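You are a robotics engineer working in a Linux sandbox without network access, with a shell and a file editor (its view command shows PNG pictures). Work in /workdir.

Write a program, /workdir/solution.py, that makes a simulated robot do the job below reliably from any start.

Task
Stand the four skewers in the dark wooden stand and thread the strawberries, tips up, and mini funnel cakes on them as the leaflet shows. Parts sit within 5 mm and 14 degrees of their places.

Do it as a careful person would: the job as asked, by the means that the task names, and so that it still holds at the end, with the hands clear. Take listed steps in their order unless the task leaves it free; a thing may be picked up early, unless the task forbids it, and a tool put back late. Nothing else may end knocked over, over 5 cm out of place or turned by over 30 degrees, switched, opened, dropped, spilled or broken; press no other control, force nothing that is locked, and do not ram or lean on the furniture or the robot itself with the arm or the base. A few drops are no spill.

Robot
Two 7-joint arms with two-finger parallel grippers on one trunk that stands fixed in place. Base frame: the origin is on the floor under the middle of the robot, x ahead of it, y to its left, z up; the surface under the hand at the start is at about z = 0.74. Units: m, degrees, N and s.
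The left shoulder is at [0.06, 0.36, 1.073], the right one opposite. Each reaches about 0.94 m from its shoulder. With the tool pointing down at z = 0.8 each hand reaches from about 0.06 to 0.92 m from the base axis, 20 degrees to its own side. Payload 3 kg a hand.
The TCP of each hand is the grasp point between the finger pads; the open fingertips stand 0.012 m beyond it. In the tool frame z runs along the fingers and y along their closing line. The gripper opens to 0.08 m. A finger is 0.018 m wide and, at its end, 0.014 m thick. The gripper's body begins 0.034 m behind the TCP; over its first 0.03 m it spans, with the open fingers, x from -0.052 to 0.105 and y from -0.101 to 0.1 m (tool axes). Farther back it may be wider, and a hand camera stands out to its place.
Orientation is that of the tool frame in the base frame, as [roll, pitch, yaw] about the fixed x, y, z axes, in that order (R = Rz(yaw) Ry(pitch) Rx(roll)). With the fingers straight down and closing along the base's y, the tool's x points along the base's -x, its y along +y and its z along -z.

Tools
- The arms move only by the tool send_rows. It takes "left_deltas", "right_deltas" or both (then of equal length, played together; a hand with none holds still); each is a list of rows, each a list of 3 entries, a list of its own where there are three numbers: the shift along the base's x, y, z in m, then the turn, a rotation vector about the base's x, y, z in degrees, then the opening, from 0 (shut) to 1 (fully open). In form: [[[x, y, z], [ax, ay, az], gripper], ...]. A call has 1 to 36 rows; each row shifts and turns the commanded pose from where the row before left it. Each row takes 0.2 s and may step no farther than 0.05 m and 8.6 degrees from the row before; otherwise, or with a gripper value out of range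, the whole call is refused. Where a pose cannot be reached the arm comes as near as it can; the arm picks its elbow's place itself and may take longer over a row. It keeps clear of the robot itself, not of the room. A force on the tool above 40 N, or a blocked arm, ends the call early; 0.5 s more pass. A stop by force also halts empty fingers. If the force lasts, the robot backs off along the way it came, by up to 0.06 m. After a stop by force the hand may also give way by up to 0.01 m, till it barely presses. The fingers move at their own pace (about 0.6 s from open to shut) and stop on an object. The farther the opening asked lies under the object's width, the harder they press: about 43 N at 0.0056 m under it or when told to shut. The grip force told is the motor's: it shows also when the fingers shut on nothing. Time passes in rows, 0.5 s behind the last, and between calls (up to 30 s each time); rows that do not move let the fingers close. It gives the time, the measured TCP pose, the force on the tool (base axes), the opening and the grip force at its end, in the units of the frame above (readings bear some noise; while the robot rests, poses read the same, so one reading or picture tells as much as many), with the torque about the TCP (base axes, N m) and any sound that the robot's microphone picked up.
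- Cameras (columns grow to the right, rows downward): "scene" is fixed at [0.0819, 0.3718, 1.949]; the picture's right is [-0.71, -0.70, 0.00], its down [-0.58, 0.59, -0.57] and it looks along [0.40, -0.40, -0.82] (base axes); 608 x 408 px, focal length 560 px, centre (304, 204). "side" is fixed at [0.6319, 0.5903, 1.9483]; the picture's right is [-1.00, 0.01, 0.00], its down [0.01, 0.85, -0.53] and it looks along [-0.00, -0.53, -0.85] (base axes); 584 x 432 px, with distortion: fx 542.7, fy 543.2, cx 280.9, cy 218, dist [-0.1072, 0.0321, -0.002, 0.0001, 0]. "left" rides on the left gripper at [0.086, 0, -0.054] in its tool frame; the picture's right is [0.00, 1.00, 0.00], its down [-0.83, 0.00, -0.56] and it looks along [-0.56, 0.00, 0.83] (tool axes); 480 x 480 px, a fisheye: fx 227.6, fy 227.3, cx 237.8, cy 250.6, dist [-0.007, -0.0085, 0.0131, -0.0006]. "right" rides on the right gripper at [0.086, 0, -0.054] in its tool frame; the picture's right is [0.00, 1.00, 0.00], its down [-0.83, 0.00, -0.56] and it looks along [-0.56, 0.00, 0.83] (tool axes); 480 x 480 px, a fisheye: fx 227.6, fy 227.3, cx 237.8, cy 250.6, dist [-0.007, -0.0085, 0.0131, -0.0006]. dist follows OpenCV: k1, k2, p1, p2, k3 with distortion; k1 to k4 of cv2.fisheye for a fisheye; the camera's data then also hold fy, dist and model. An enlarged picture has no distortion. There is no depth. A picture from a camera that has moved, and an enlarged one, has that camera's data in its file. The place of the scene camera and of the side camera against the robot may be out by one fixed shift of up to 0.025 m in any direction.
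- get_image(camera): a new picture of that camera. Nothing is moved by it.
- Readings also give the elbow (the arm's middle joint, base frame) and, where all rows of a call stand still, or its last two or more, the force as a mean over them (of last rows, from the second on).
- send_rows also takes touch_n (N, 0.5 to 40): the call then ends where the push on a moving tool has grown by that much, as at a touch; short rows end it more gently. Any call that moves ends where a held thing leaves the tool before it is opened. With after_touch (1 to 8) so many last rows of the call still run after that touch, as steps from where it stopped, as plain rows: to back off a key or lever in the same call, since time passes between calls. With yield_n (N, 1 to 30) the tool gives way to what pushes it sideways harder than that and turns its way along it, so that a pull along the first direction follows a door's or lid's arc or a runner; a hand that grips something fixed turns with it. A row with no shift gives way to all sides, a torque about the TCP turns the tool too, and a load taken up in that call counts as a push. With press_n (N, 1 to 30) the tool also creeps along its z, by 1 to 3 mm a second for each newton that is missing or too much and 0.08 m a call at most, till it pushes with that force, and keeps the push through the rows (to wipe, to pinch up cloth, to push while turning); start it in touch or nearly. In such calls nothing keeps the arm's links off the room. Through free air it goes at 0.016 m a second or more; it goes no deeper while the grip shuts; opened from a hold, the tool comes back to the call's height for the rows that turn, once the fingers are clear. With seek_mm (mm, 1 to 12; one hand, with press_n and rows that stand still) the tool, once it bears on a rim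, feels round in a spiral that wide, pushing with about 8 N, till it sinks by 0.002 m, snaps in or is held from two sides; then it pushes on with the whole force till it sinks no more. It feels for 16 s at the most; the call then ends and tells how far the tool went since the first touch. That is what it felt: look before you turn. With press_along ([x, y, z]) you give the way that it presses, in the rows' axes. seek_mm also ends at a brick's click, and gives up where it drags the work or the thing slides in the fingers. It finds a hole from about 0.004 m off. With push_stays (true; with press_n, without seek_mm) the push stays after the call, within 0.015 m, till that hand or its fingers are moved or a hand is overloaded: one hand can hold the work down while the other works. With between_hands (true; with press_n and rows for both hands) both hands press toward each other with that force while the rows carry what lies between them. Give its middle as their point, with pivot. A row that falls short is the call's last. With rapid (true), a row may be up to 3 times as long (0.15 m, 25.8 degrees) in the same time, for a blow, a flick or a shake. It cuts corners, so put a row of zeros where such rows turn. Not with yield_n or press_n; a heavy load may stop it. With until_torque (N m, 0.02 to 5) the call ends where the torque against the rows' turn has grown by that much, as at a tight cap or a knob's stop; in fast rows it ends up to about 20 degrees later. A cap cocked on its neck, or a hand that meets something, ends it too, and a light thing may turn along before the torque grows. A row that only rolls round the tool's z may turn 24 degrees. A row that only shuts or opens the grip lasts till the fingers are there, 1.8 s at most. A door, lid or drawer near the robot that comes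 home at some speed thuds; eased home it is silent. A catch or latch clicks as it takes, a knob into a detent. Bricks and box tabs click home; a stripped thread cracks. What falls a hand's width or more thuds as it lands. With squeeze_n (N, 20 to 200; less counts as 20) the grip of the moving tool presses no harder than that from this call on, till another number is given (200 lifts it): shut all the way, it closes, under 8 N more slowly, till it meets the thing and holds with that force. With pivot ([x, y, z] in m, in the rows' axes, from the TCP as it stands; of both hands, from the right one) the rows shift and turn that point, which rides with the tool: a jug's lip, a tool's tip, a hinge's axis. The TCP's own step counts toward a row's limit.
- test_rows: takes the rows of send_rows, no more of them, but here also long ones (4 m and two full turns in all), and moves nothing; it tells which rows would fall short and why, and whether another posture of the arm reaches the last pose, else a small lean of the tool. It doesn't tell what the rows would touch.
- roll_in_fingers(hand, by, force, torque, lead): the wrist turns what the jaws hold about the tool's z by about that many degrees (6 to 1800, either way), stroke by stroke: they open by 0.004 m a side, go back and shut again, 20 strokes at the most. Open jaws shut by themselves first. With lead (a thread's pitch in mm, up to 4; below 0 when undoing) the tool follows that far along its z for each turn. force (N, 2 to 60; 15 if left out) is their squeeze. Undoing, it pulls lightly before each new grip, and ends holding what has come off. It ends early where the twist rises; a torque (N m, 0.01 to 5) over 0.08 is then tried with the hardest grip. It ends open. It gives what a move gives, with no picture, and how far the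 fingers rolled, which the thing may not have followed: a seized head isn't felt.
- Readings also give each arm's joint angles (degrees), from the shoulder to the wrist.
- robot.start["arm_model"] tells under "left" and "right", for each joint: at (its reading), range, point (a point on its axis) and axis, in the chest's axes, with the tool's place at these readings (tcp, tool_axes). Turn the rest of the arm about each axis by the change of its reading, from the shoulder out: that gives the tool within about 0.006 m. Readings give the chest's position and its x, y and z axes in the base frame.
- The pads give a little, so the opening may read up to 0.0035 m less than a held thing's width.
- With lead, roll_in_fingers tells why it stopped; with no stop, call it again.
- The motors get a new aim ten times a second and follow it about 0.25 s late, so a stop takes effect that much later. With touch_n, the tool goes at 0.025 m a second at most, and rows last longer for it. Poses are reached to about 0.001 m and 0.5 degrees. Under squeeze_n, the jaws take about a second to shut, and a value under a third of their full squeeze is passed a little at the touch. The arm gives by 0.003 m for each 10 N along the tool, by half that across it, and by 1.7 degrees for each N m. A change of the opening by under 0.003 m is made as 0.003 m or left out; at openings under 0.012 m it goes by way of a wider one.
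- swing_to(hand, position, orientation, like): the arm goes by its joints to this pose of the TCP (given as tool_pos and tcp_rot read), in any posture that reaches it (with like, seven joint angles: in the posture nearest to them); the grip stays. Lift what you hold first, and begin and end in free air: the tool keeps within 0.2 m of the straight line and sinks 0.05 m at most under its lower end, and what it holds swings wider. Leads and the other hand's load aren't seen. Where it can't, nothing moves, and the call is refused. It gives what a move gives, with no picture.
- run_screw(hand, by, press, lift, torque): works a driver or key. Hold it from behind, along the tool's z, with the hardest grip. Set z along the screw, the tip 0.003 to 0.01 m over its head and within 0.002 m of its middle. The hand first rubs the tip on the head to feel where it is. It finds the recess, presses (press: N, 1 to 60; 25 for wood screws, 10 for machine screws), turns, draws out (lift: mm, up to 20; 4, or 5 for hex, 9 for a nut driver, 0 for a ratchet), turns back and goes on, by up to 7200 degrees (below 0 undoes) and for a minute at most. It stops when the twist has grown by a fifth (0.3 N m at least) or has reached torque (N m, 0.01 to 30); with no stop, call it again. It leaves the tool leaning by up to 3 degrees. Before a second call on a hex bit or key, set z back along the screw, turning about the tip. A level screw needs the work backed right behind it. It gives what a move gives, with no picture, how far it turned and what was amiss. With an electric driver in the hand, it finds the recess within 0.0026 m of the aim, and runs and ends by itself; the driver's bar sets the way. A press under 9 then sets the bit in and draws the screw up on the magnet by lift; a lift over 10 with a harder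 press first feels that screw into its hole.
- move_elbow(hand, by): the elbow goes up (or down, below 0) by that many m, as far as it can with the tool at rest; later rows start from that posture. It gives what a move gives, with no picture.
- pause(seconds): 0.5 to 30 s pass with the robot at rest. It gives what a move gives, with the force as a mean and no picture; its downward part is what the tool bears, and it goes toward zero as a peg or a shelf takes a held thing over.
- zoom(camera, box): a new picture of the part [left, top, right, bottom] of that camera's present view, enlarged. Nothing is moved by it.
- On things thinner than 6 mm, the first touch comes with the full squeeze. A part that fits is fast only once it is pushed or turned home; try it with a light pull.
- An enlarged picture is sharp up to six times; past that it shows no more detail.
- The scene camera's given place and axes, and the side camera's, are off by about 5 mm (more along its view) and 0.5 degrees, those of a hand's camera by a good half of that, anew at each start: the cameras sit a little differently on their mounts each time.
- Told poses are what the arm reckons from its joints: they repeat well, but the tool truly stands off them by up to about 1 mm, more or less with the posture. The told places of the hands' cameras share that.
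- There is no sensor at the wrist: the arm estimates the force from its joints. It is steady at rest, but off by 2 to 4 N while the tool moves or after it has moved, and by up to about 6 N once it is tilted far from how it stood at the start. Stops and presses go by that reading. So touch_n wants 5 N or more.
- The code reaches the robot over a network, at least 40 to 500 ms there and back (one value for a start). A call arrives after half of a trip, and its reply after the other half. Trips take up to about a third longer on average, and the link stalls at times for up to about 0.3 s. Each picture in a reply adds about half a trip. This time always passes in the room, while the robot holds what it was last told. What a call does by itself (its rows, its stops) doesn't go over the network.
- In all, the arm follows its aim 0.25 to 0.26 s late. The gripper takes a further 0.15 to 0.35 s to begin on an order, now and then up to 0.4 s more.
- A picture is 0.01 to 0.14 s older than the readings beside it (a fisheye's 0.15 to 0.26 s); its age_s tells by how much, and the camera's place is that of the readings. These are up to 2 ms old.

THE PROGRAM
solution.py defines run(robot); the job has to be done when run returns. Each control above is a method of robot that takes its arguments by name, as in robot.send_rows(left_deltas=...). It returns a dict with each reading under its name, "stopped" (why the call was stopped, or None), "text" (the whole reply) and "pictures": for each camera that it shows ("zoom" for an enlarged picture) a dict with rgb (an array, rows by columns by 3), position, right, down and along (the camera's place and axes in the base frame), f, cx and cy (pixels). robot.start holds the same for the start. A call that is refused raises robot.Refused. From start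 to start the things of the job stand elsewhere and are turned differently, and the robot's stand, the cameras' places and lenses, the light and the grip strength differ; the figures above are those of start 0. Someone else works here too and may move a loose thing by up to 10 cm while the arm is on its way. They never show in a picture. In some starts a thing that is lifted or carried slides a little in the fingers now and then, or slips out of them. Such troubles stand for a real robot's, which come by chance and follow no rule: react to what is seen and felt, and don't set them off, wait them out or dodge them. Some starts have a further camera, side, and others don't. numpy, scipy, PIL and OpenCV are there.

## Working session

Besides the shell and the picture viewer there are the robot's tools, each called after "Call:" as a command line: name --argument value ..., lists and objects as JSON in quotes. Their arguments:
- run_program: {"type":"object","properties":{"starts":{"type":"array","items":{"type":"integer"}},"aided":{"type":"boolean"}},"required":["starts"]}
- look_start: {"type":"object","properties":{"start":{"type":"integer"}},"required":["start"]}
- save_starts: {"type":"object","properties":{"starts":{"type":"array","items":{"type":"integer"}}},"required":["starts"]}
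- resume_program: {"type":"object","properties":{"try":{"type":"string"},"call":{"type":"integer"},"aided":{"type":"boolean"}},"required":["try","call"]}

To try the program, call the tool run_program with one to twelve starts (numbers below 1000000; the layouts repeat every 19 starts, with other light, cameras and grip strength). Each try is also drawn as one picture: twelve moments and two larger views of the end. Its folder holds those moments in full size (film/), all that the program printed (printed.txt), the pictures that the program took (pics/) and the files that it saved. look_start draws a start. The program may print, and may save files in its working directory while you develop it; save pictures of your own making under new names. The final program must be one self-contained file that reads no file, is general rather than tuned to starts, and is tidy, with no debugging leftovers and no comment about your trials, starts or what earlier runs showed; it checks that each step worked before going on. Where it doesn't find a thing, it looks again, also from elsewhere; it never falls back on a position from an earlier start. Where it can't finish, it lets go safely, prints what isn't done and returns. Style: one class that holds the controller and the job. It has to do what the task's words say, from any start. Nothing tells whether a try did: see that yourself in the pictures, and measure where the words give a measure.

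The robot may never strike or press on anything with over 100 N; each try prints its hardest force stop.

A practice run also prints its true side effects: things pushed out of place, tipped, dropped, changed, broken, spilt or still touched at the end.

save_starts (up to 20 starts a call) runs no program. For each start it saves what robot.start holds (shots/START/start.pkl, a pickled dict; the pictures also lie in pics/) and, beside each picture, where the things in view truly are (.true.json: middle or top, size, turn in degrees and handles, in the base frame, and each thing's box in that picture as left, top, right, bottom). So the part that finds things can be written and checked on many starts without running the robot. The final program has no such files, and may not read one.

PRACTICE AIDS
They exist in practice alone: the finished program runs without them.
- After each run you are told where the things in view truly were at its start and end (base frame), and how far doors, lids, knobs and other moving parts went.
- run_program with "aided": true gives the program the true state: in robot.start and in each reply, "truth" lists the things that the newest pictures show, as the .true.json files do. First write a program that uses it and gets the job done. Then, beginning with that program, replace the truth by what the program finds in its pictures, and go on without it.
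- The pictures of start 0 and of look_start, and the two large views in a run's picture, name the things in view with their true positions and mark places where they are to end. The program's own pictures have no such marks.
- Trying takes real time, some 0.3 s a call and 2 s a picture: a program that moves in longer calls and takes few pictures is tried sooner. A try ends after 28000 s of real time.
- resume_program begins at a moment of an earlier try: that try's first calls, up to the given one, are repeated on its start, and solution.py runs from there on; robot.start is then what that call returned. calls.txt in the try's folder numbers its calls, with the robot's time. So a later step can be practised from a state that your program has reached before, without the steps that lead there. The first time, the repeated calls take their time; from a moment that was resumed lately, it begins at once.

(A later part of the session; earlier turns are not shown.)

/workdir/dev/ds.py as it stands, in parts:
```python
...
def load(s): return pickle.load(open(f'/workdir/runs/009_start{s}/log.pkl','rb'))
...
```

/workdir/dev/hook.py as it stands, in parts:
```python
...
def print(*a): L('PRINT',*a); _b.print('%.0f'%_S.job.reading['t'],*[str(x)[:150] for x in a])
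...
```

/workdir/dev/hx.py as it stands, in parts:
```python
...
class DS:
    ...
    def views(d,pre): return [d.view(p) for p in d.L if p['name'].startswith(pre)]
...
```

```bash
cd /workdir && python3 - <<'EOF'
import pickle,collections
for run in ('015_start40','014_start2'):
    K=pickle.load(open(f'runs/{run}/views.pkl','rb')); seen={}
    for k in K:
        for t in k['truth'] or []:
            key=(t['name'],tuple(sorted(t.keys())),tuple(sorted(t['size'])))
            seen.setdefault(key,k['id'])
    for a,b in seen.items(): print(run,a,b)
EOF
grep -A14 "bring.*berry" runs/015_start40/log.txt | grep 'held\|skewer\[' | sed 's/  */ /g; s/\[ /[/g; s/ \]/]/g; s/ g[01]\.[0-9]*//; s/first [0-9.]*//' | cut -c1-140 | head -0;  grep 'held.*berry' runs/015_start40/log.txt | sed 's/  */ /g; s/\[ /[/g; s/ \]/]/g; s/ g[01]\.[0-9]*//; s/first [0-9.]*//' | cut -c1-140
```

```text
015_start40 ('bamboo skewer', ('centre', 'foot_top_z', 'name', 'size', 'tilt', 'yaw'), (0.027, 0.027, 0.132)) 1
015_start40 ('cored strawberry', ('centre', 'foot_top_z', 'name', 'size', 'tilt', 'yaw'), (0.034, 0.036, 0.038)) 1
015_start40 ('mini funnel cake', ('centre', 'foot_top_z', 'name', 'size', 'tilt', 'yaw'), (0.016, 0.052, 0.052)) 1
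014_start2 ('bamboo skewer', ('centre', 'foot_top_z', 'name', 'size', 'tilt', 'yaw'), (0.027, 0.027, 0.132)) 1
014_start2 ('cored strawberry', ('centre', 'foot_top_z', 'name', 'size', 'tilt', 'yaw'), (0.034, 0.036, 0.038)) 1
014_start2 ('mini funnel cake', ('centre', 'foot_top_z', 'name', 'size', 'tilt', 'yaw'), (0.016, 0.052, 0.052)) 1
 233.1 held 84 berry[0.1 0. 13.8] ax[-0.1 0. -57.3] m0.98  d [0.2 0. 0.] gf 1.1 w 0.037 err[-1.1 0.9 -0.5] tilt 0
 235.0 held 85 berry[-0. 0. 14.3] ax[-0.2 0. -57.3] m0.95  d [-0.2 0. 0.5] gf 0.8 w 0.037 err[-0.3 1. -1.] tilt 0
 238.4 held 86 berry[-0.5 0. 14.6] ax[-0.2 -0. -57.3] m0.96  d [-0.5 -0. 0.3] gf 1.5 w 0.037 err[-0.1 0.4 -1.4] tilt 0
 242.4 held 87 berry[-0.7 0. 14.8] ax[-0. -0. -57.3] m0.97  d [-0.1 -0. 0.1] gf 1.1 w 0.037 err[-0. 0.2 -1.1] tilt 0
 519.3 held 146 berry[0.5 0. 13.6] ax[-0. -0. -57.3] m0.79  d [-0.5 0. -0.] gf 0.0 w 0.0373 err[0.3 0.3 0.] tilt 0
 521.2 held 147 berry[1.1 0. 13.8] ax[-0.1 0. -57.3] m0.89  d [0.6 0. 0.2] gf 0.4 w 0.0373 err[0.9 0.4 -0.1] tilt 0
 526.6 held 148 berry[2.3 0. 13.6] ax[-0.3 0.1 -57.3] m0.91  d [1.1 0. -0.2] gf 0.9 w 0.0373 err[-0.5 -0.5 -0.5] tilt 0
 530.5 held 149 berry[2.7 -0. 13.3] ax[-0.3 0.1 -57.3] m0.94  d [0.4 -0. -0.3] gf 0.4 w 0.0373 err[0.3 -1.1 0.2] tilt 0
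 766.0 held 200 berry[0.4 0. 15.] ax[0.2 -0. -57.3] m0.96  d [0.2 0. -0.] gf 0.8 w 0.0365 err[-1. 0.8 -0.5] tilt 0
 767.9 held 201 berry[0.4 0. 15.] ax[0.4 0. -57.3] m0.96  d [0.1 -0. 0.] gf 0.5 w 0.0365 err[-1. 1.4 -0.3] tilt 0
 772.2 held 202 berry[0.7 -0. 15.1] ax[0.4 0. -57.3] m0.95  d [0.3 -0. 0.1] gf 0.8 w 0.0365 err[-0.4 1.3 -0.3] tilt 0
 776.1 held 203 berry[0.6 -0. 15.] ax[0.6 0. -57.3] m0.97  d [0. 0. -0.1] gf 0.6 w 0.0365 err[-0.8 1.3 -1.] tilt 0
 847.4 held 214 berry[-0.3 0. 18.7] ax[0.3 -0. -57.3] m0.83  d [-0.4 0. 0.] gf 1.3 w 0.0351 err[1.8 0.1 0.] tilt 29
 849.3 held 215 berry[-0.4 0.1 18.] ax[0.4 -0. -57.3] m0.80  d [-0.1 0.1 -0.7] gf 1.2 w 0.0351 err[2.3 -0.2 0.5] tilt 29
 855.4 held 216 berry[0.2 0.1 17.9] ax[0.3 -0. -57.3] m0.77  d [0.6 0.1 -0.] gf 1.5 w 0.0351 err[-0.5 -1.6 0.7] tilt 2
 859.3 held 217 berry[0.7 0.2 17.6] ax[0.2 -0.1 -57.3] m0.83  d [0.5 0.1 -0.3] gf 1.4 w 0.0351 err[-0.4 -2.3 -0.] tilt 2
 990.2 held 248 berry[-0.4 0. 14.3] ax[0.3 0.1 -57.3] m0.96  d [0.1 0. 0.] gf 1.4 w 0.0365 err[-0.9 0.3 -0.6] tilt 0
 992.2 held 249 berry[-0.4 0. 14.6] ax[0.4 0.1 -57.3] m0.96  d [-0. 0. 0.3] gf 1.2 w 0.0365 err[-0.9 1. -0.7] tilt 0
 997.1 held 250 berry[-0.6 -0. 14.8] ax[0.4 0.1 -57.3] m0.88  d [-0.2 -0. 0.2] gf 1.6 w 0.0365 err[-0.5 -0. -0.7] tilt 1
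1000.9 held 251 berry[-0.7 0. 14.9] ax[0.4 0.1 -57.3] m0.85  d [-0.1 0. 0.1] gf 1.5 w 0.0365 err[-0.9 0.4 -1.4] tilt 0
```

View /workdir/runs/015_start40/film.png

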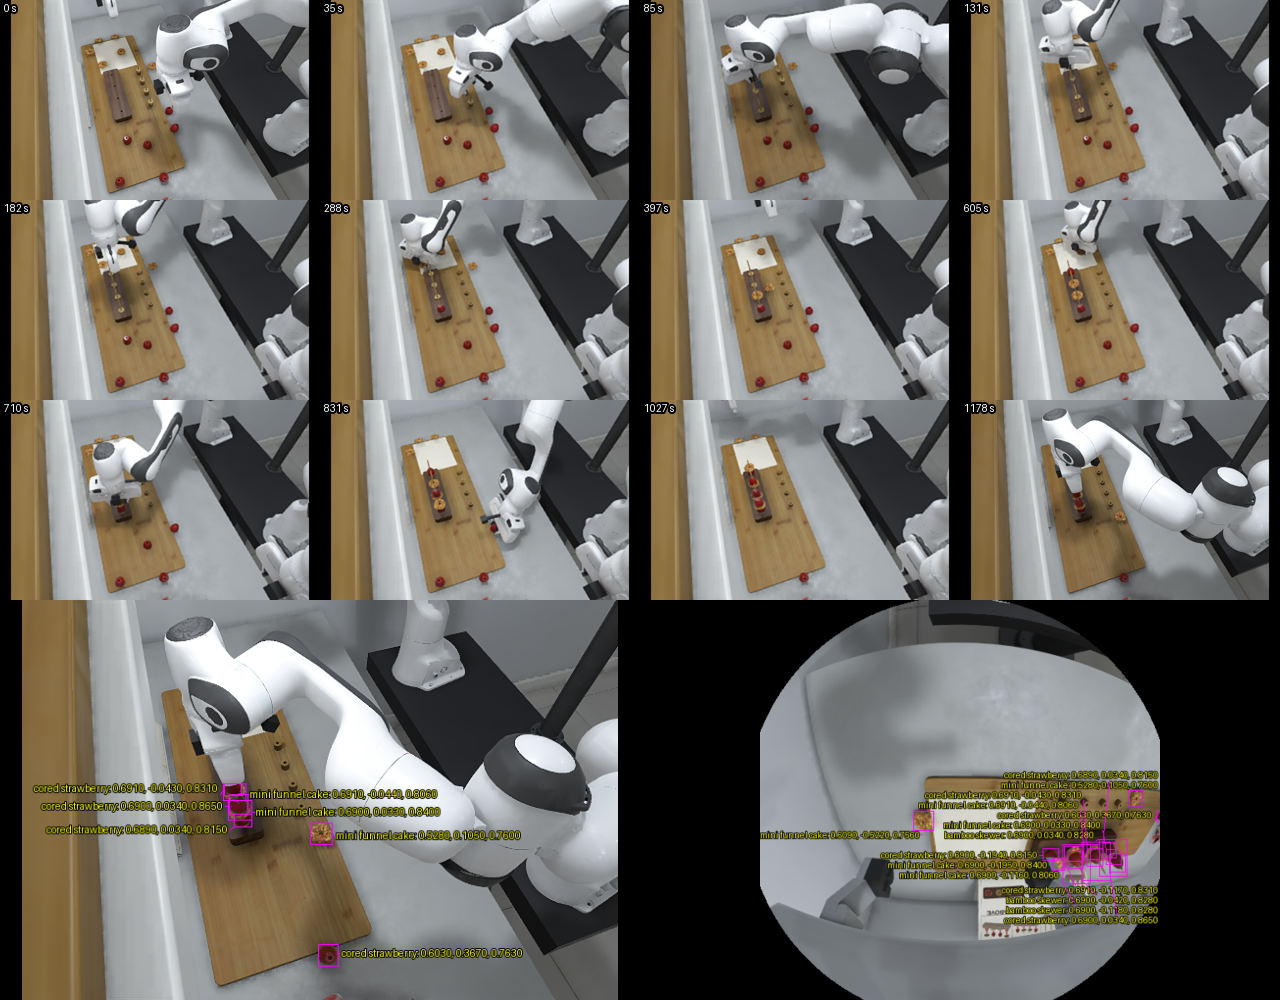

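```bash
cd /workdir && awk '$2>=845 && $2<=868' runs/015_start40/calls.txt | tr '\n' ';'; printf 'def run(robot):\n    robot.pause(seconds=0.5)\n    raise SystemExit\n' > solution.py; grep -A4 'held 216' runs/015_start40/log.txt | cut -c1-200
```

```text
638 845.3 s send_rows;639 846.3 s send_rows;640 847.4 s send_rows;641 847.6 s zoom;642 849.3 s send_rows;643 849.5 s zoom;644 855.4 s send_rows;645 855.6 s zoom;646 857.4 s send_rows;647 859.3 s send_rows;648 859.5 s zoom;649 863.1 s send_rows;650 864.6 s send_rows;651 865.6 s send_rows;652 867.1 s send_rows; 855.4   held 216 berry[ 0.2  0.1 17.9] ax[  0.3  -0.  -57.3] g0.956 m0.77 first 0.77 d [ 0.6  0.1 -0. ] gf 1.5 w 0.0351  err[-0.5 -1.6  0.7] tilt 2
 855.4     fit [216] skewer[ 690. -118.  762.] ax[ 0.   0.  57.3] g1.000 m0.69 moved [0.1 0.7 0. ]  err[-0. -0.  0.] tilt 0
 859.3   held 217 berry[ 0.7  0.2 17.6] ax[  0.2  -0.1 -57.3] g0.956 m0.83 first 0.83 d [ 0.5  0.1 -0.3] gf 1.4 w 0.0351  err[-0.4 -2.3 -0. ] tilt 2
 863.1 let_go 
 867.1 confirm 
```

```bash
cd /workdir && printf 'def run(robot):\n    robot.pause(seconds=0.5)\n' > solution.py
```

```text
(no output)
```

Call:
resume_program --try "015_start40" --call 647

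```text
start 40: the program ran to its end; ended at 861 s after 1 calls; force stops 0; side effects: skewer berry broken; skewer berry is still touched; picture: runs/016_start40/film.png
truly, at the start (base frame, m): bamboo skewer middle [0.55, 0.025, 0.818], turned -90.0 degrees; cored strawberry middle [0.485, 0.178, 0.763], turned 59.0 degrees; mini funnel cake middle [0.463, -0.22, 0.748], turned 159.0 degrees; cored strawberry middle [0.477, 0.082, 0.757], turned -48.0 degrees; bamboo skewer middle [0.55, -0.045, 0.818], turned -90.0 degrees; mini funnel cake middle [0.602, -0.373, 0.76], turned -23.0 degrees; cored strawberry middle [0.603, 0.366, 0.763], turned -56.0 degrees; mini funnel cake middle [0.609, -0.522, 0.756], turned 65.0 degrees; bamboo skewer middle [0.55, -0.115, 0.818], turned -90.0 degrees; mini funnel cake middle [0.72, -0.308, 0.76], turned -100.0 degrees; cored strawberry middle [0.767, 0.326, 0.769], turned -56.0 degrees; mini funnel cake middle [0.774, -0.43, 0.76], turned -64.0 degrees; bamboo skewer middle [0.55, -0.185, 0.818], turned -90.0 degrees; cored strawberry middle [0.624, 0.217, 0.769], turned 155.0 degrees; mini funnel cake middle [0.708, -0.52, 0.757], turned 67.0 degrees; cored strawberry middle [0.7, 0.169, 0.769], turned -17.0 degrees
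truly, at the end (base frame, m): bamboo skewer middle [0.69, 0.034, 0.828], turned -111.0 degrees; cored strawberry middle [0.69, -0.116, 0.902], turned -55.0 degrees; mini funnel cake middle [0.69, -0.117, 0.806], turned 105.0 degrees; cored strawberry middle [0.69, -0.194, 0.815], turned -161.0 degrees; bamboo skewer middle [0.69, -0.042, 0.828], turned -113.0 degrees; mini funnel cake middle [0.69, 0.033, 0.84], turned 0.0 degrees; cored strawberry middle [0.603, 0.367, 0.763], turned -57.0 degrees; mini funnel cake middle [0.609, -0.522, 0.756], turned 65.0 degrees; bamboo skewer middle [0.69, -0.118, 0.828], turned -106.0 degrees; mini funnel cake middle [0.691, -0.044, 0.806], turned -86.0 degrees; cored strawberry middle [0.767, 0.326, 0.769], turned -56.0 degrees; mini funnel cake middle [0.774, -0.43, 0.76], turned -64.0 degrees; bamboo skewer middle [0.69, -0.194, 0.828], turned -74.0 degrees; cored strawberry middle [0.691, -0.043, 0.831], turned 139.0 degrees; mini funnel cake middle [0.708, -0.52, 0.757], turned 67.0 degrees; cored strawberry middle [0.689, 0.034, 0.815], turned -32.0 degrees
```

Call:
resume_program --try "015_start40" --call 652

```text
start 40: the program ran to its end; ended at 868 s after 1 calls; force stops 0; side effects: skewer berry broken; picture: runs/017_start40/film.png
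truly, at the start (base frame, m): bamboo skewer middle [0.55, 0.025, 0.818], turned -90.0 degrees; cored strawberry middle [0.485, 0.178, 0.763], turned 59.0 degrees; mini funnel cake middle [0.463, -0.22, 0.748], turned 159.0 degrees; cored strawberry middle [0.477, 0.082, 0.757], turned -48.0 degrees; bamboo skewer middle [0.55, -0.045, 0.818], turned -90.0 degrees; mini funnel cake middle [0.602, -0.373, 0.76], turned -23.0 degrees; cored strawberry middle [0.603, 0.366, 0.763], turned -56.0 degrees; mini funnel cake middle [0.609, -0.522, 0.756], turned 65.0 degrees; bamboo skewer middle [0.55, -0.115, 0.818], turned -90.0 degrees; mini funnel cake middle [0.72, -0.308, 0.76], turned -100.0 degrees; cored strawberry middle [0.767, 0.326, 0.769], turned -56.0 degrees; mini funnel cake middle [0.774, -0.43, 0.76], turned -64.0 degrees; bamboo skewer middle [0.55, -0.185, 0.818], turned -90.0 degrees; cored strawberry middle [0.624, 0.217, 0.769], turned 155.0 degrees; mini funnel cake middle [0.708, -0.52, 0.757], turned 67.0 degrees; cored strawberry middle [0.7, 0.169, 0.769], turned -17.0 degrees
truly, at the end (base frame, m): bamboo skewer middle [0.69, 0.034, 0.828], turned -111.0 degrees; cored strawberry middle [0.691, -0.117, 0.831], turned -52.0 degrees; mini funnel cake middle [0.69, -0.116, 0.806], turned 107.0 degrees; cored strawberry middle [0.69, -0.194, 0.815], turned -161.0 degrees; bamboo skewer middle [0.69, -0.042, 0.828], turned -113.0 degrees; mini funnel cake middle [0.69, 0.033, 0.84], turned 0.0 degrees; cored strawberry middle [0.603, 0.367, 0.763], turned -57.0 degrees; mini funnel cake middle [0.609, -0.522, 0.756], turned 65.0 degrees; bamboo skewer middle [0.69, -0.118, 0.828], turned -105.0 degrees; mini funnel cake middle [0.691,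 -0.044, 0.806], turned -86.0 degrees; cored strawberry middle [0.767, 0.326, 0.769], turned -56.0 degrees; mini funnel cake middle [0.774, -0.43, 0.76], turned -64.0 degrees; bamboo skewer middle [0.69, -0.194, 0.828], turned -74.0 degrees; cored strawberry middle [0.691, -0.043, 0.831], turned 139.0 degrees; mini funnel cake middle [0.708, -0.52, 0.757], turned 67.0 degrees; cored strawberry middle [0.689, 0.034, 0.815], turned -32.0 degrees
```

```bash
cd /workdir && awk '($2>=607 && $2<=620) || ($2>=826 && $2<=833)' runs/015_start40/calls.txt | tr '\n' ';'; sed -n '/^ 79[0-9]/,/^ 849/p' runs/015_start40/log.txt | sed 's/  */ /g; s/\[ /[/g; s/ \]/]/g' | cut -c1-230
```

```text
469 607.0 s send_rows;470 607.1 s zoom;471 608.9 s send_rows;472 609.1 s zoom;473 614.2 s send_rows;474 614.4 s zoom;475 614.8 s zoom;476 616.0 s send_rows;477 617.0 s send_rows;478 618.1 s send_rows;479 619.4 s send_rows;625 826.3 s send_rows;626 827.3 s send_rows;627 828.6 s send_rows;628 829.7 s send_rows;629 830.7 s send_rows;630 831.8 s send_rows;631 832.8 s send_rows; 790.9 fit [204, 205, 206] berry[691. -43.3 813.7] ax[-0.1 0.3 57.3] g1.019 m0.63 moved [1.7 -1.2 -0.3] err[-0.1 -0.3 -0.3] tilt 0
 790.9 confirm True
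 790.9 bring ========== ('berry', 2) real 932
 790.9 measure berry[490. 178. 740.] ax[0. 0. 57.3] g1.000 m0.72
 797.3 fit [207, 209, 211] berry[495. 177.7 748.] ax[-25.9 0.2 51.1] g0.957 m0.75 moved [-0.2 0. 0.3] err[2.3 -0.2 0.1] tilt 29
 797.3 plan right (0, 0.018) [486.9 177.8 764.] yaw 180 lean [-0.2 -26.9] c2.9 -> stand [689.9 -118.7 866.] yaw 70 lean [-0. 0.] c0.0
 797.3 pick 
 810.0 fit [213] berry[494.4 178. 748.] ax[-25.9 0.2 51.1] g0.957 m0.55 moved [-0.6 0.3 0.] err[1.7 0.1 0.1] tilt 29
 814.5 grip (array([485.8, 178. , 764.6]), [0.8, 0.0, -0.3])
 847.4 grip 25 36.5/36.5:0.0 0.0 0.0 0.0 39.5/39.4:0.1 35.4/35.6:0.9 0.2 0.4 0.6 38.6/38.6:0.0 34.6/35.1:1.3 1.6 1.4 1.3
 847.4 held 214 berry[-0.3 0. 18.7] ax[0.3 -0. -57.3] g0.956 m0.83 first 0.83 d [-0.4 0. 0.] gf 1.3 w 0.0351 err[1.8 0.1 0.] tilt 29
 849.3 held 215 berry[-0.4 0.1 18.] ax[0.4 -0. -57.3] g0.956 m0.80 first 0.80 d [-0.1 0.1 -0.7] gf 1.2 w 0.0351 err[2.3 -0.2 0.5] tilt 29
```

Call:
resume_program --try "015_start40" --call 472

```text
start 40: the program ran to its end; ended at 610 s after 1 calls; force stops 0; side effects: skewer cake is still touched; picture: runs/018_start40/film.png
truly, at the start (base frame, m): bamboo skewer middle [0.55, 0.025, 0.818], turned -90.0 degrees; cored strawberry middle [0.485, 0.178, 0.763], turned 59.0 degrees; mini funnel cake middle [0.463, -0.22, 0.748], turned 159.0 degrees; cored strawberry middle [0.477, 0.082, 0.757], turned -48.0 degrees; bamboo skewer middle [0.55, -0.045, 0.818], turned -90.0 degrees; mini funnel cake middle [0.602, -0.373, 0.76], turned -23.0 degrees; cored strawberry middle [0.603, 0.366, 0.763], turned -56.0 degrees; mini funnel cake middle [0.609, -0.522, 0.756], turned 65.0 degrees; bamboo skewer middle [0.55, -0.115,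 0.818], turned -90.0 degrees; mini funnel cake middle [0.72, -0.308, 0.76], turned -100.0 degrees; cored strawberry middle [0.767, 0.326, 0.769], turned -56.0 degrees; mini funnel cake middle [0.774, -0.43, 0.76], turned -64.0 degrees; bamboo skewer middle [0.55, -0.185, 0.818], turned -90.0 degrees; cored strawberry middle [0.624, 0.217, 0.769], turned 155.0 degrees; mini funnel cake middle [0.708, -0.52, 0.757], turned 67.0 degrees; cored strawberry middle [0.7, 0.169, 0.769], turned -17.0 degrees
truly, at the end (base frame, m): bamboo skewer middle [0.69, 0.034, 0.828], turned -112.0 degrees; cored strawberry middle [0.485, 0.178, 0.763], turned 59.0 degrees; mini funnel cake middle [0.69, -0.117, 0.806], turned 105.0 degrees; cored strawberry middle [0.69, -0.194, 0.815], turned -161.0 degrees; bamboo skewer middle [0.69, -0.042, 0.828], turned -113.0 degrees; mini funnel cake middle [0.602, -0.373, 0.79], turned -23.0 degrees; cored strawberry middle [0.603, 0.366, 0.763], turned -57.0 degrees; mini funnel cake middle [0.609, -0.522, 0.756], turned 65.0 degrees; bamboo skewer middle [0.69, -0.118, 0.828], turned -106.0 degrees; mini funnel cake middle [0.69, -0.044, 0.806], turned -86.0 degrees; cored strawberry middle [0.767, 0.326, 0.769], turned -56.0 degrees; mini funnel cake middle [0.774, -0.43, 0.76], turned -64.0 degrees; bamboo skewer middle [0.69, -0.194, 0.828], turned -74.0 degrees; cored strawberry middle [0.624, 0.217, 0.769], turned 155.0 degrees; mini funnel cake middle [0.708, -0.52, 0.757], turned 67.0 degrees; cored strawberry middle [0.69, 0.034, 0.815], turned -32.0 degrees
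```

Call:
resume_program --try "015_start40" --call 478

```text
start 40: the program ran to its end; ended at 619 s after 1 calls; force stops 0; side effects: skewer cake is still touched; picture: runs/019_start40/film.png
truly, at the start (base frame, m): bamboo skewer middle [0.55, 0.025, 0.818], turned -90.0 degrees; cored strawberry middle [0.485, 0.178, 0.763], turned 59.0 degrees; mini funnel cake middle [0.463, -0.22, 0.748], turned 159.0 degrees; cored strawberry middle [0.477, 0.082, 0.757], turned -48.0 degrees; bamboo skewer middle [0.55, -0.045, 0.818], turned -90.0 degrees; mini funnel cake middle [0.602, -0.373, 0.76], turned -23.0 degrees; cored strawberry middle [0.603, 0.366, 0.763], turned -56.0 degrees; mini funnel cake middle [0.609, -0.522, 0.756], turned 65.0 degrees; bamboo skewer middle [0.55, -0.115, 0.818], turned -90.0 degrees; mini funnel cake middle [0.72, -0.308, 0.76], turned -100.0 degrees; cored strawberry middle [0.767, 0.326, 0.769], turned -56.0 degrees; mini funnel cake middle [0.774, -0.43, 0.76], turned -64.0 degrees; bamboo skewer middle [0.55, -0.185, 0.818], turned -90.0 degrees; cored strawberry middle [0.624, 0.217, 0.769], turned 155.0 degrees; mini funnel cake middle [0.708, -0.52, 0.757], turned 67.0 degrees; cored strawberry middle [0.7, 0.169, 0.769], turned -17.0 degrees
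truly, at the end (base frame, m): bamboo skewer middle [0.69, 0.034, 0.828], turned -112.0 degrees; cored strawberry middle [0.485, 0.178, 0.763], turned 59.0 degrees; mini funnel cake middle [0.69, -0.117, 0.806], turned 105.0 degrees; cored strawberry middle [0.69, -0.194, 0.815], turned -161.0 degrees; bamboo skewer middle [0.69, -0.042, 0.828], turned -113.0 degrees; mini funnel cake middle [0.688, 0.034, 0.944], turned 12.0 degrees; cored strawberry middle [0.603, 0.366, 0.763], turned -57.0 degrees; bamboo skewer middle [0.69, -0.118, 0.828], turned -106.0 degrees; mini funnel cake middle [0.69, -0.044, 0.806], turned -86.0 degrees; cored strawberry middle [0.767, 0.326, 0.769], turned -56.0 degrees; mini funnel cake middle [0.774, -0.43, 0.76], turned -64.0 degrees; bamboo skewer middle [0.69, -0.194, 0.828], turned -74.0 degrees; cored strawberry middle [0.624, 0.217, 0.769], turned 155.0 degrees; mini funnel cake middle [0.708, -0.52, 0.757], turned 67.0 degrees; cored strawberry middle [0.69, 0.034, 0.815], turned -32.0 degrees; skewer stand middle [0.69, -0.08, 0.769], turned -90.0 degrees
```

```bash
cd /workdir && python3 dev/rv.py W320 015_start40 167-169 114 264 015_start38 86 162 015_start45 86 175 015_start52 209 244 015_start41 131
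```

```text
(no output)
```

View /workdir/tmp/a.png

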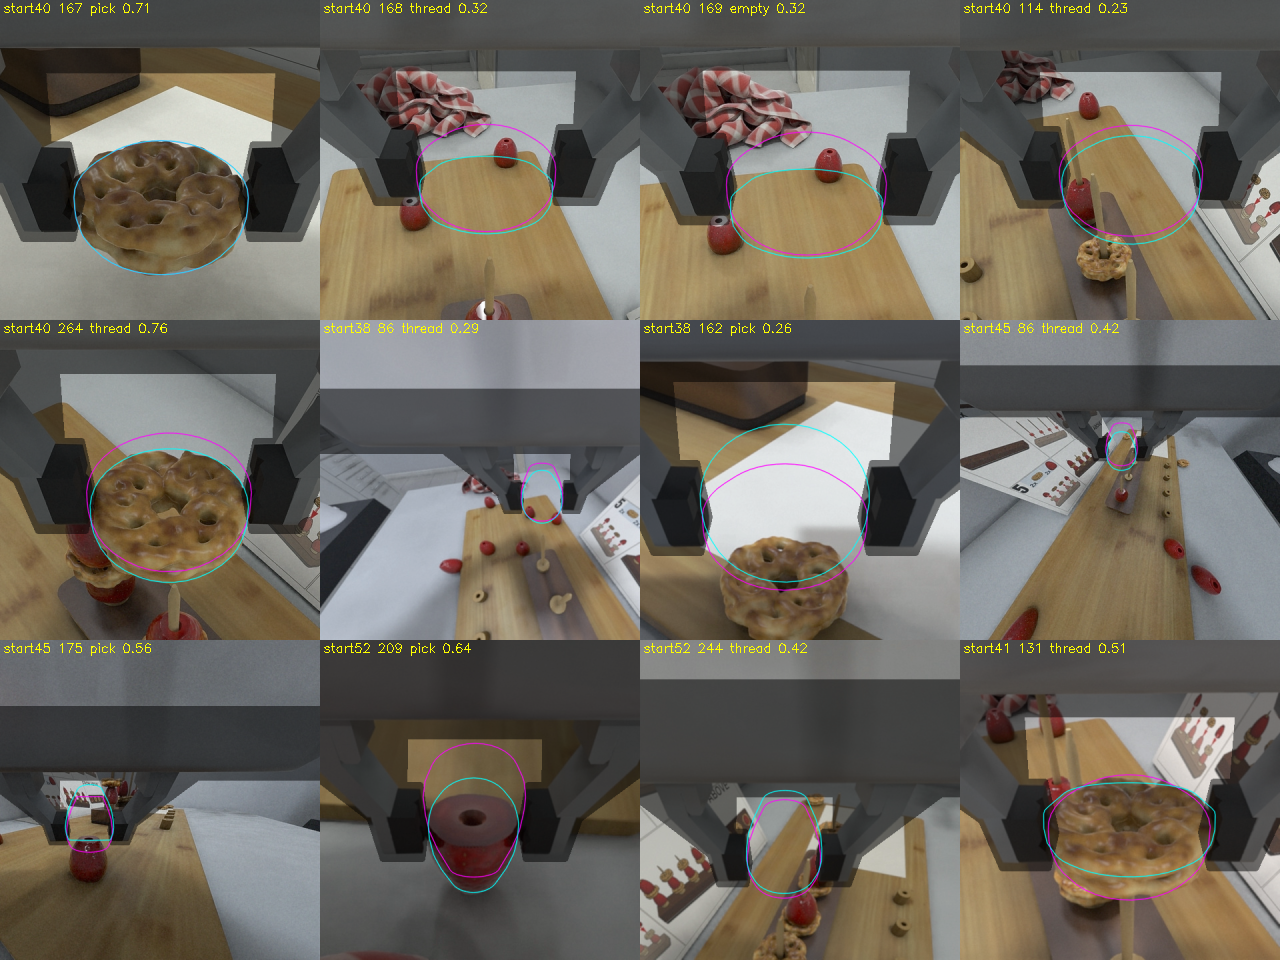

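```bash
cd /workdir && for s in 38 40 41 45 46 52; do echo -n "$s: "; grep 'held.*skewer' runs/015_start$s/log.txt | python3 -c "
import sys,re
print(' '.join('%s/%s'%(re.search(r' d \[(.*?)\]',l).group(1).split()[2],re.search(r' m(0\.\d+)',l).group(1)[1:]) for l in sys.stdin))"; done; grep -h -B1 '  confirm' runs/015*/log.txt | grep -v '^--' | paste - - | python3 -c "
import sys,re,collections
d=collections.defaultdict(list)
for l in sys.stdin:
    m=re.search(r'\] (\w+)\[.* m([\d.]+) moved \[(.*?)\].*confirm (\w+)',l)
    if m: d[m.group(1),m.group(4)].append((float(m.group(2)),round(sum(float(x)**2 for x in m.group(3).split())**.5,1)))
for k,v in sorted(d.items()): print(k,len(v),'match',min(v)[0],max(v)[0],'moved',min(x[1] for x in v),max(x[1] for x in v))
"; grep -B3 'outline is not\|no free way' runs/015*/log.txt | sed 's/  */ /g; s/\[ /[/g; s/ \]/]/g' | cut -c14-190; sed -n '/berry., 3/,$p' runs/015_start46/log.txt | grep 'plan\|fit \[[0-9]*,' | sed 's/  */ /g; s/\[ /[/g; s/ \]/]/g' | cut -c1-170 | head -12
```

```text
38: 0.1/.67 1.1/.69 0.3/.76 0./.75 0.5/.58 -0./.73 0./.72 0.7/.61 0./.75 0./.77 0.6/.68 0.2/.75
40: 0.1/.79 0.6/.72 0./.87 0.1/.73 0.4/.70 -0./.84 -0./.73 -0.2/.65 0.2/.84 0./.80 0.2/.71 0.3/.83
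41: 0.1/.75 0.6/.71 -0.1/.81 0./.82 0.2/.81 -0.1/.83 0./.85 0./.80 -0.1/.88 0./.76 0.5/.62 -0.5/.77
45: 0./.70 -0.1/.70 0.3/.79 -0.1/.70 -0.3/.67 0.1/.83 0./.74 -0.4/.68 0.5/.84 -0./.78 0./.68 0.2/.81
46: 0./.76 0.1/.62 -0./.76 -0./.76 0.1/.62 -0.1/.78 -0./.74 0./.65 0.3/.80 -0./.68 -0.5/.74 0.3/.78
52: 0.1/.75 0.6/.71 0.1/.85 -0.1/.78 -0.1/.79 0./.84 0.1/.75 1.2/.76 -0.3/.83 -0.1/.80 -0./.70 0.1/.83
('berry', 'False') 10 match 0.02 0.1 moved 0.1 1.4
('berry', 'True') 18 match 0.52 0.69 moved 0.4 2.7
('cake', 'False') 10 match 0.09 0.19 moved 0.5 3.0
('cake', 'True') 18 match 0.67 0.75 moved 0.4 2.8
('skewer', 'False') 1 match 0.12 0.12 moved 0.6 0.6
('skewer', 'True') 24 match 0.45 0.77 moved 0.2 2.4
t45/log.txt- 942.2 bring ========== ('berry', 0) real 1158
t45/log.txt- 942.2 measure berry[704. 394. 740.] ax[0. 0. 57.3] g1.000 m0.62
t45/log.txt- 951.5 fit [220, 222, 224] berry[707.8 378.3 761.1] ax[-0.1 54.9 -16.5] g0.980 m0.73 moved [-0.1 0. 0.3] err[0.8 -0.4 0.2] tilt 106
t45/log.txt: 951.5 PRINT berry for place 1: there is no free way to take the berry

t46/log.txt- 132.4 bring ========== ('skewer', 2) real 132
t46/log.txt- 132.4 measure skewer[548. -264. 752.] ax[0. 0. 57.3] g1.000 m0.94
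t46/log.txt- 141.0 fit [45, 47, 49] skewer[548.9 -264.3 751.5] ax[0.4 -0.7 57.3] g1.000 m0.39 moved [1.4 -1.1 -0.5] err[-0.6 -0.1 -0.5] tilt 0
t46/log.txt: 141.0 PRINT skewer for place 3: the skewer's outline is not clear

t52/log.txt- 765.7 bring ========== ('berry', 0) real 994
t52/log.txt- 765.7 measure berry[578. 366. 752.] ax[0. 0. 57.3] g1.000 m0.51
t52/log.txt- 772.9 fit [220, 222, 224] berry[571.2 367.2 784.7] ax[8.4 2.3 -56.6] g1.035 m0.78 moved [0.1 -0.2 -0.3] err[1.7 -0.1 -1.1] tilt 180
t52/log.txt: 772.9 PRINT berry for place 1: there is no free way to take the berry
 738.1 fit [174, 176, 178] berry[472.2 -13.6 760.9] ax[-53.9 8.3 -17.7] g0.992 m0.73 moved [-0.2 0. 0.1] err[-0.7 -0.1 -0.4] tilt 105
 738.1 plan left (110, 0.0138) [459.3 -11.6 756.6] yaw -9 lean [0.3 2.] c3.4 -> lying [678.6 24.5 770.6] yaw -30 lean [1. 1.7] c0.1
 798.4 fit [183, 185, 187] berry[688.6 19.6 772.] ax[-48.6 27.3 -13.2] g1.021 m0.87 moved [0. -0. -0.1] err[0.2 0.7 0.1] tilt 105
 798.4 plan left (95, 0.0138) [676.9 26.1 768.8] yaw -29 lean [-4.1 -7.2] c3.0 -> lying [678.7 24.4 771.] yaw -30 lean [-4.1 -7.2] c0.2
 849.9 fit [192, 194, 196] berry[689. 18.7 772.2] ax[-48.2 28. -13.4] g1.017 m0.88 moved [0.1 -0. -0.1] err[-0.3 1. 0.2] tilt 105
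 849.9 plan left (100, 0.0138) [677.4 25.5 769.] yaw -30 lean [-1.8 -3.1] c3.1 -> lying [678.7 24.4 770.9] yaw -30 lean [-1.8 -3.1] c0.1
 898.1 fit [201, 203, 205] berry[694.3 17.3 771.4] ax[-49.1 26.2 -13.6] g1.018 m0.85 moved [0.1 -0. -0.2] err[0.7 1. -0.6] tilt 105
 898.1 plan left (100, 0.0138) [682.4 23.6 768.1] yaw -28 lean [-1.8 -3.3] c3.1 -> lying [678.7 24.4 771.] yaw -30 lean [-1.9 -3.2] c0.1
 953.6 fit [210, 212, 214] berry[691. 19.1 772.1] ax[-48.2 27.5 -14.3] g1.027 m0.90 moved [0.1 -0. -0.2] err[0.7 1.3 -0.2] tilt 105
 953.6 plan left (100, 0.0138) [679.3 25.7 768.6] yaw -30 lean [-2.2 -3.9] c3.1 -> lying [678.7 24.5 771.1] yaw -30 lean [-2.2 -3.9] c0.1
1011.6 fit [219, 220, 221] berry[688.3 -344.5 798.] ax[-0. 0.2 57.3] g1.000 m0.05 moved [-0.2 -0.3 0.] err[-0.7 -229.4 0.] tilt 0
```

Call:
resume_program --try "015_start40" --call 490

```text
start 40: the program ran to its end; ended at 636 s after 1 calls; force stops 0; side effects: none; picture: runs/020_start40/film.png
truly, at the start (base frame, m): bamboo skewer middle [0.55, 0.025, 0.818], turned -90.0 degrees; cored strawberry middle [0.485, 0.178, 0.763], turned 59.0 degrees; mini funnel cake middle [0.463, -0.22, 0.748], turned 159.0 degrees; cored strawberry middle [0.477, 0.082, 0.757], turned -48.0 degrees; bamboo skewer middle [0.55, -0.045, 0.818], turned -90.0 degrees; mini funnel cake middle [0.602, -0.373, 0.76], turned -23.0 degrees; cored strawberry middle [0.603, 0.366, 0.763], turned -56.0 degrees; mini funnel cake middle [0.609, -0.522, 0.756], turned 65.0 degrees; bamboo skewer middle [0.55, -0.115, 0.818], turned -90.0 degrees; mini funnel cake middle [0.72, -0.308, 0.76], turned -100.0 degrees; cored strawberry middle [0.767, 0.326, 0.769], turned -56.0 degrees; mini funnel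 cake middle [0.774, -0.43, 0.76], turned -64.0 degrees; bamboo skewer middle [0.55, -0.185, 0.818], turned -90.0 degrees; cored strawberry middle [0.624, 0.217, 0.769], turned 155.0 degrees; mini funnel cake middle [0.708, -0.52, 0.757], turned 67.0 degrees; cored strawberry middle [0.7, 0.169, 0.769], turned -17.0 degrees
truly, at the end (base frame, m): bamboo skewer middle [0.69, 0.034, 0.828], turned -112.0 degrees; cored strawberry middle [0.485, 0.178, 0.763], turned 59.0 degrees; mini funnel cake middle [0.69, -0.117, 0.806], turned 105.0 degrees; cored strawberry middle [0.69, -0.194, 0.815], turned -161.0 degrees; bamboo skewer middle [0.69, -0.042, 0.828], turned -113.0 degrees; mini funnel cake middle [0.688, 0.034, 0.84], turned 12.0 degrees; cored strawberry middle [0.603, 0.366, 0.763], turned -57.0 degrees; mini funnel cake middle [0.609, -0.522, 0.756], turned 65.0 degrees; bamboo skewer middle [0.69, -0.118, 0.828], turned -106.0 degrees; mini funnel cake middle [0.69, -0.044, 0.806], turned -86.0 degrees; cored strawberry middle [0.767, 0.326, 0.769], turned -56.0 degrees; mini funnel cake middle [0.774, -0.43, 0.76], turned -64.0 degrees; bamboo skewer middle [0.69, -0.194, 0.828], turned -74.0 degrees; cored strawberry middle [0.624, 0.217, 0.769], turned 155.0 degrees; mini funnel cake middle [0.708, -0.52, 0.757], turned 67.0 degrees; cored strawberry middle [0.69, 0.034, 0.815], turned -32.0 degrees
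```

```bash
cd /workdir && sed -n '/^ 6[3-9][0-9]/,/^ 790/p' runs/015_start40/log.txt | grep 'plan\|grip\|held\|fit \[[0-9]*\]\|survey b' | sed 's/  */ /g; s/\[ /[/g; s/ \]/]/g; s/ g[01]\.[0-9]*//; s/first [0-9.]*//' | cut -c1-200; python3 dev/rv.py W320 raw 015_start40 199-206 213-216
```

```text
 649.1 survey b768,324:0.87 b624,216:0.79 b490,178:0.72 b602,362:0.69 c586,-8:0.71 c606,-522:0.61 c778,-430:0.58 c704,-520:0.55 holes [689.6 -80.4 786.] [array([-0. , -0.7, -0.]), array([3.6, 1.2, 1.3
 656.6 plan right (0, 0.0138) [584. -8.9 765.8] yaw 6 lean [0. -0.] c2.6 -> stand [688.9 33.8 866.] yaw 80 lean [0. -0.] c0.0
 668.3 fit [185] cake[584.5 -8.3 752.] ax[-0. -0. 57.3] m0.65 moved [0.5 0.6 0.] err[1.5 -0.3 0.] tilt 0
 672.5 grip (array([584.3, -8.5, 765.9]), [-0.1, -1.2, -0.6])
 696.4 grip 20 52.4/52.4:0.1 0.1 0.2 0.2 55.4/55.4:0.2 51.4/51.3:0.1 0.1 0.0 0.1 54.3/54.3:0.0 50.3/50.8:1.9 2.0 1.4 2.5
 696.4 held 186 cake[0.2 -0. 13.9] ax[-0.1 -0. -57.3] m0.70  d [0.5 -0. 0.] gf 2.5 w 0.0508 err[1.3 0.6 -0.2] tilt 0
 698.3 held 187 cake[0. -0. 13.8] ax[0.1 -0.1 -57.3] m0.65  d [-0.2 -0. -0.1] gf 1.7 w 0.0508 err[0.6 0.4 0.2] tilt 0
 702.8 held 188 cake[0. -0. 14.] ax[0. -0.1 -57.3] m0.56  d [0. 0. 0.2] gf 1.8 w 0.0508 err[1. 0.3 0.6] tilt 0
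 702.8 fit [188] skewer[691.3 32.1 762.] ax[0. -0. 57.3] m0.70 moved [2.4 -1.7 -0.] err[1.3 -1.9 -0.] tilt 0
 706.6 held 189 cake[-0. 0. 13.9] ax[0.2 -0.2 -57.3] m0.66  d [-0. 0. -0.] gf 1.8 w 0.0508 err[0.6 0.2 0.5] tilt 0
 734.4 plan left (0, 0.0138) [625. 216.2 765.8] yaw -63 lean [0. -0.] c0.0 -> stand [689.2 -42.1 866.] yaw -80 lean [0. 0.] c0.0
 739.3 fit [199] berry[623.4 217.6 752.] ax[-0. 0. 57.3] m0.72 moved [-1.5 1.4 -0.] err[-0.6 0.6 -0.] tilt 0
 743.7 grip (array([623.5, 217.5, 766.9]), [-0.3, -0.5, 1.4])
 766.0 grip 15 38.4/38.3:0.0 0.0 0.0 0.1 41.3/41.3:0.0 37.3/37.3:0.0 0.0 0.2 0.0 40.3/40.2:0.1 36.2/36.5:0.6 0.9 0.0 0.8
 766.0 held 200 berry[0.4 0. 15.] ax[0.2 -0. -57.3] m0.96  d [0.2 0. -0.] gf 0.8 w 0.0365 err[-1. 0.8 -0.5] tilt 0
 767.9 held 201 berry[0.4 0. 15.] ax[0.4 0. -57.3] m0.96  d [0.1 -0. 0.] gf 0.5 w 0.0365 err[-1. 1.4 -0.3] tilt 0
 772.2 held 202 berry[0.7 -0. 15.1] ax[0.4 0. -57.3] m0.95  d [0.3 -0. 0.1] gf 0.8 w 0.0365 err[-0.4 1.3 -0.3] tilt 0
 772.2 fit [202] skewer[689.6 -41.4 762.] ax[-0. -0. 57.3] m0.54 moved [0.4 0.7 0.] err[-0.4 0.6 0.] tilt 0
 776.1 held 203 berry[0.6 -0. 15.] ax[0.6 0. -57.3] m0.97  d [0. 0. -0.1] gf 0.6 w 0.0365 err[-0.8 1.3 -1.] tilt 0
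```

View /workdir/tmp/a.png

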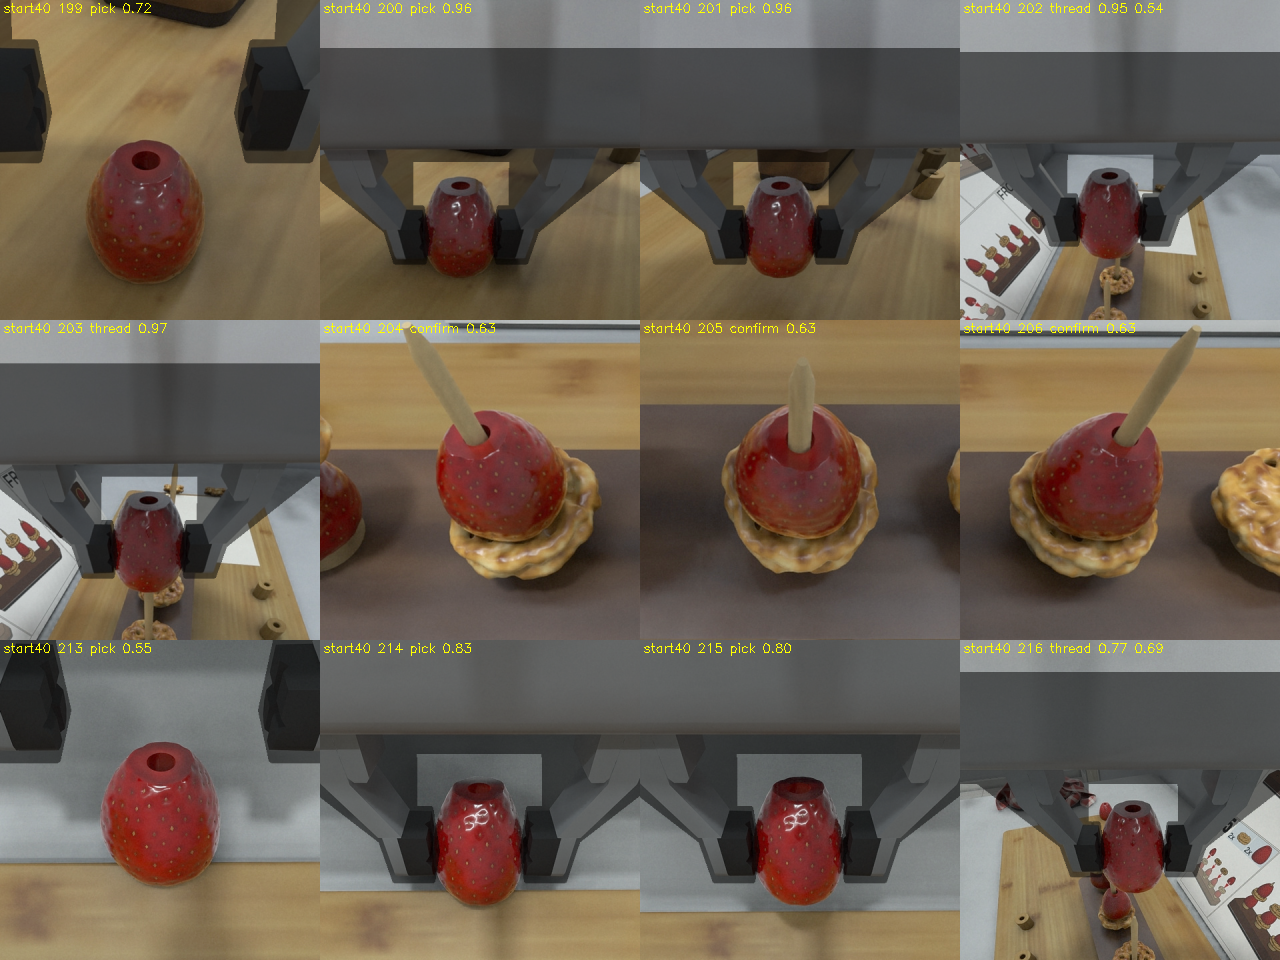

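```bash
cd /workdir && wc -l runs/01[6-9]_start40/calls.txt; tail -n 2 runs/017_start40/calls.txt; awk '$1==490 || $1==560 || $1==600 || $1==618' runs/015_start40/calls.txt
```

```text
  648 runs/016_start40/calls.txt
  653 runs/017_start40/calls.txt
  473 runs/018_start40/calls.txt
  479 runs/019_start40/calls.txt
 2253 total
652 867.1 s send_rows
653 868.2 s pause
490 633.8 s zoom
560 732.5 s zoom
600 790.9 s send_rows
618 818.1 s send_rows
```

Call:
resume_program --try "017_start40" --call 489

```text
start 40: the program ran to its end; ended at 635 s after 1 calls; force stops 0; side effects: none; picture: runs/021_start40/film.png
truly, at the start (base frame, m): bamboo skewer middle [0.55, 0.025, 0.818], turned -90.0 degrees; cored strawberry middle [0.485, 0.178, 0.763], turned 59.0 degrees; mini funnel cake middle [0.463, -0.22, 0.748], turned 159.0 degrees; cored strawberry middle [0.477, 0.082, 0.757], turned -48.0 degrees; bamboo skewer middle [0.55, -0.045, 0.818], turned -90.0 degrees; mini funnel cake middle [0.602, -0.373, 0.76], turned -23.0 degrees; cored strawberry middle [0.603, 0.366, 0.763], turned -56.0 degrees; mini funnel cake middle [0.609, -0.522, 0.756], turned 65.0 degrees; bamboo skewer middle [0.55, -0.115, 0.818], turned -90.0 degrees; mini funnel cake middle [0.72, -0.308, 0.76], turned -100.0 degrees; cored strawberry middle [0.767, 0.326, 0.769], turned -56.0 degrees; mini funnel cake middle [0.774, -0.43, 0.76], turned -64.0 degrees; bamboo skewer middle [0.55, -0.185, 0.818], turned -90.0 degrees; cored strawberry middle [0.624, 0.217, 0.769], turned 155.0 degrees; mini funnel cake middle [0.708, -0.52, 0.757], turned 67.0 degrees; cored strawberry middle [0.7, 0.169, 0.769], turned -17.0 degrees
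truly, at the end (base frame, m): bamboo skewer middle [0.69, 0.034, 0.828], turned -112.0 degrees; cored strawberry middle [0.485, 0.178, 0.763], turned 59.0 degrees; mini funnel cake middle [0.69, -0.117, 0.806], turned 105.0 degrees; cored strawberry middle [0.69, -0.194, 0.815], turned -161.0 degrees; bamboo skewer middle [0.69, -0.042, 0.828], turned -113.0 degrees; mini funnel cake middle [0.688, 0.034, 0.84], turned 12.0 degrees; cored strawberry middle [0.603, 0.366, 0.763], turned -57.0 degrees; mini funnel cake middle [0.609, -0.522, 0.756], turned 65.0 degrees; bamboo skewer middle [0.69, -0.118, 0.828], turned -106.0 degrees; mini funnel cake middle [0.69, -0.044, 0.806], turned -86.0 degrees; cored strawberry middle [0.767, 0.326, 0.769], turned -56.0 degrees; mini funnel cake middle [0.774, -0.43, 0.76], turned -64.0 degrees; bamboo skewer middle [0.69, -0.194, 0.828], turned -74.0 degrees; cored strawberry middle [0.624, 0.217, 0.769], turned 155.0 degrees; mini funnel cake middle [0.708, -0.52, 0.757], turned 67.0 degrees; cored strawberry middle [0.69, 0.034, 0.815], turned -32.0 degrees
```

```bash
cd /workdir && grep -n 'tilt 180' runs/015_start40/log.txt | cut -c1-60 | head -5; python3 dev/rv.py W320 raw 015_start40 126 128 130 133 179 181 183 186
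```

```text
136: 418.1     fit [125, 127, 129] cake[ 624.  -105.3  750.5
137: 418.1     fit [125, 127, 129] cake[ 622.5 -105.   752. 
140: 431.4     fit [131] cake[ 621.9 -105.1  752. ] ax[-0.  
143: 464.6   held 132 cake[ 2.8 -0.  16.1] ax[-11.1   0.1 -5
144: 466.5   held 133 cake[ 2.9 -0.1 16.3] ax[-11.6   0.1 -5
```

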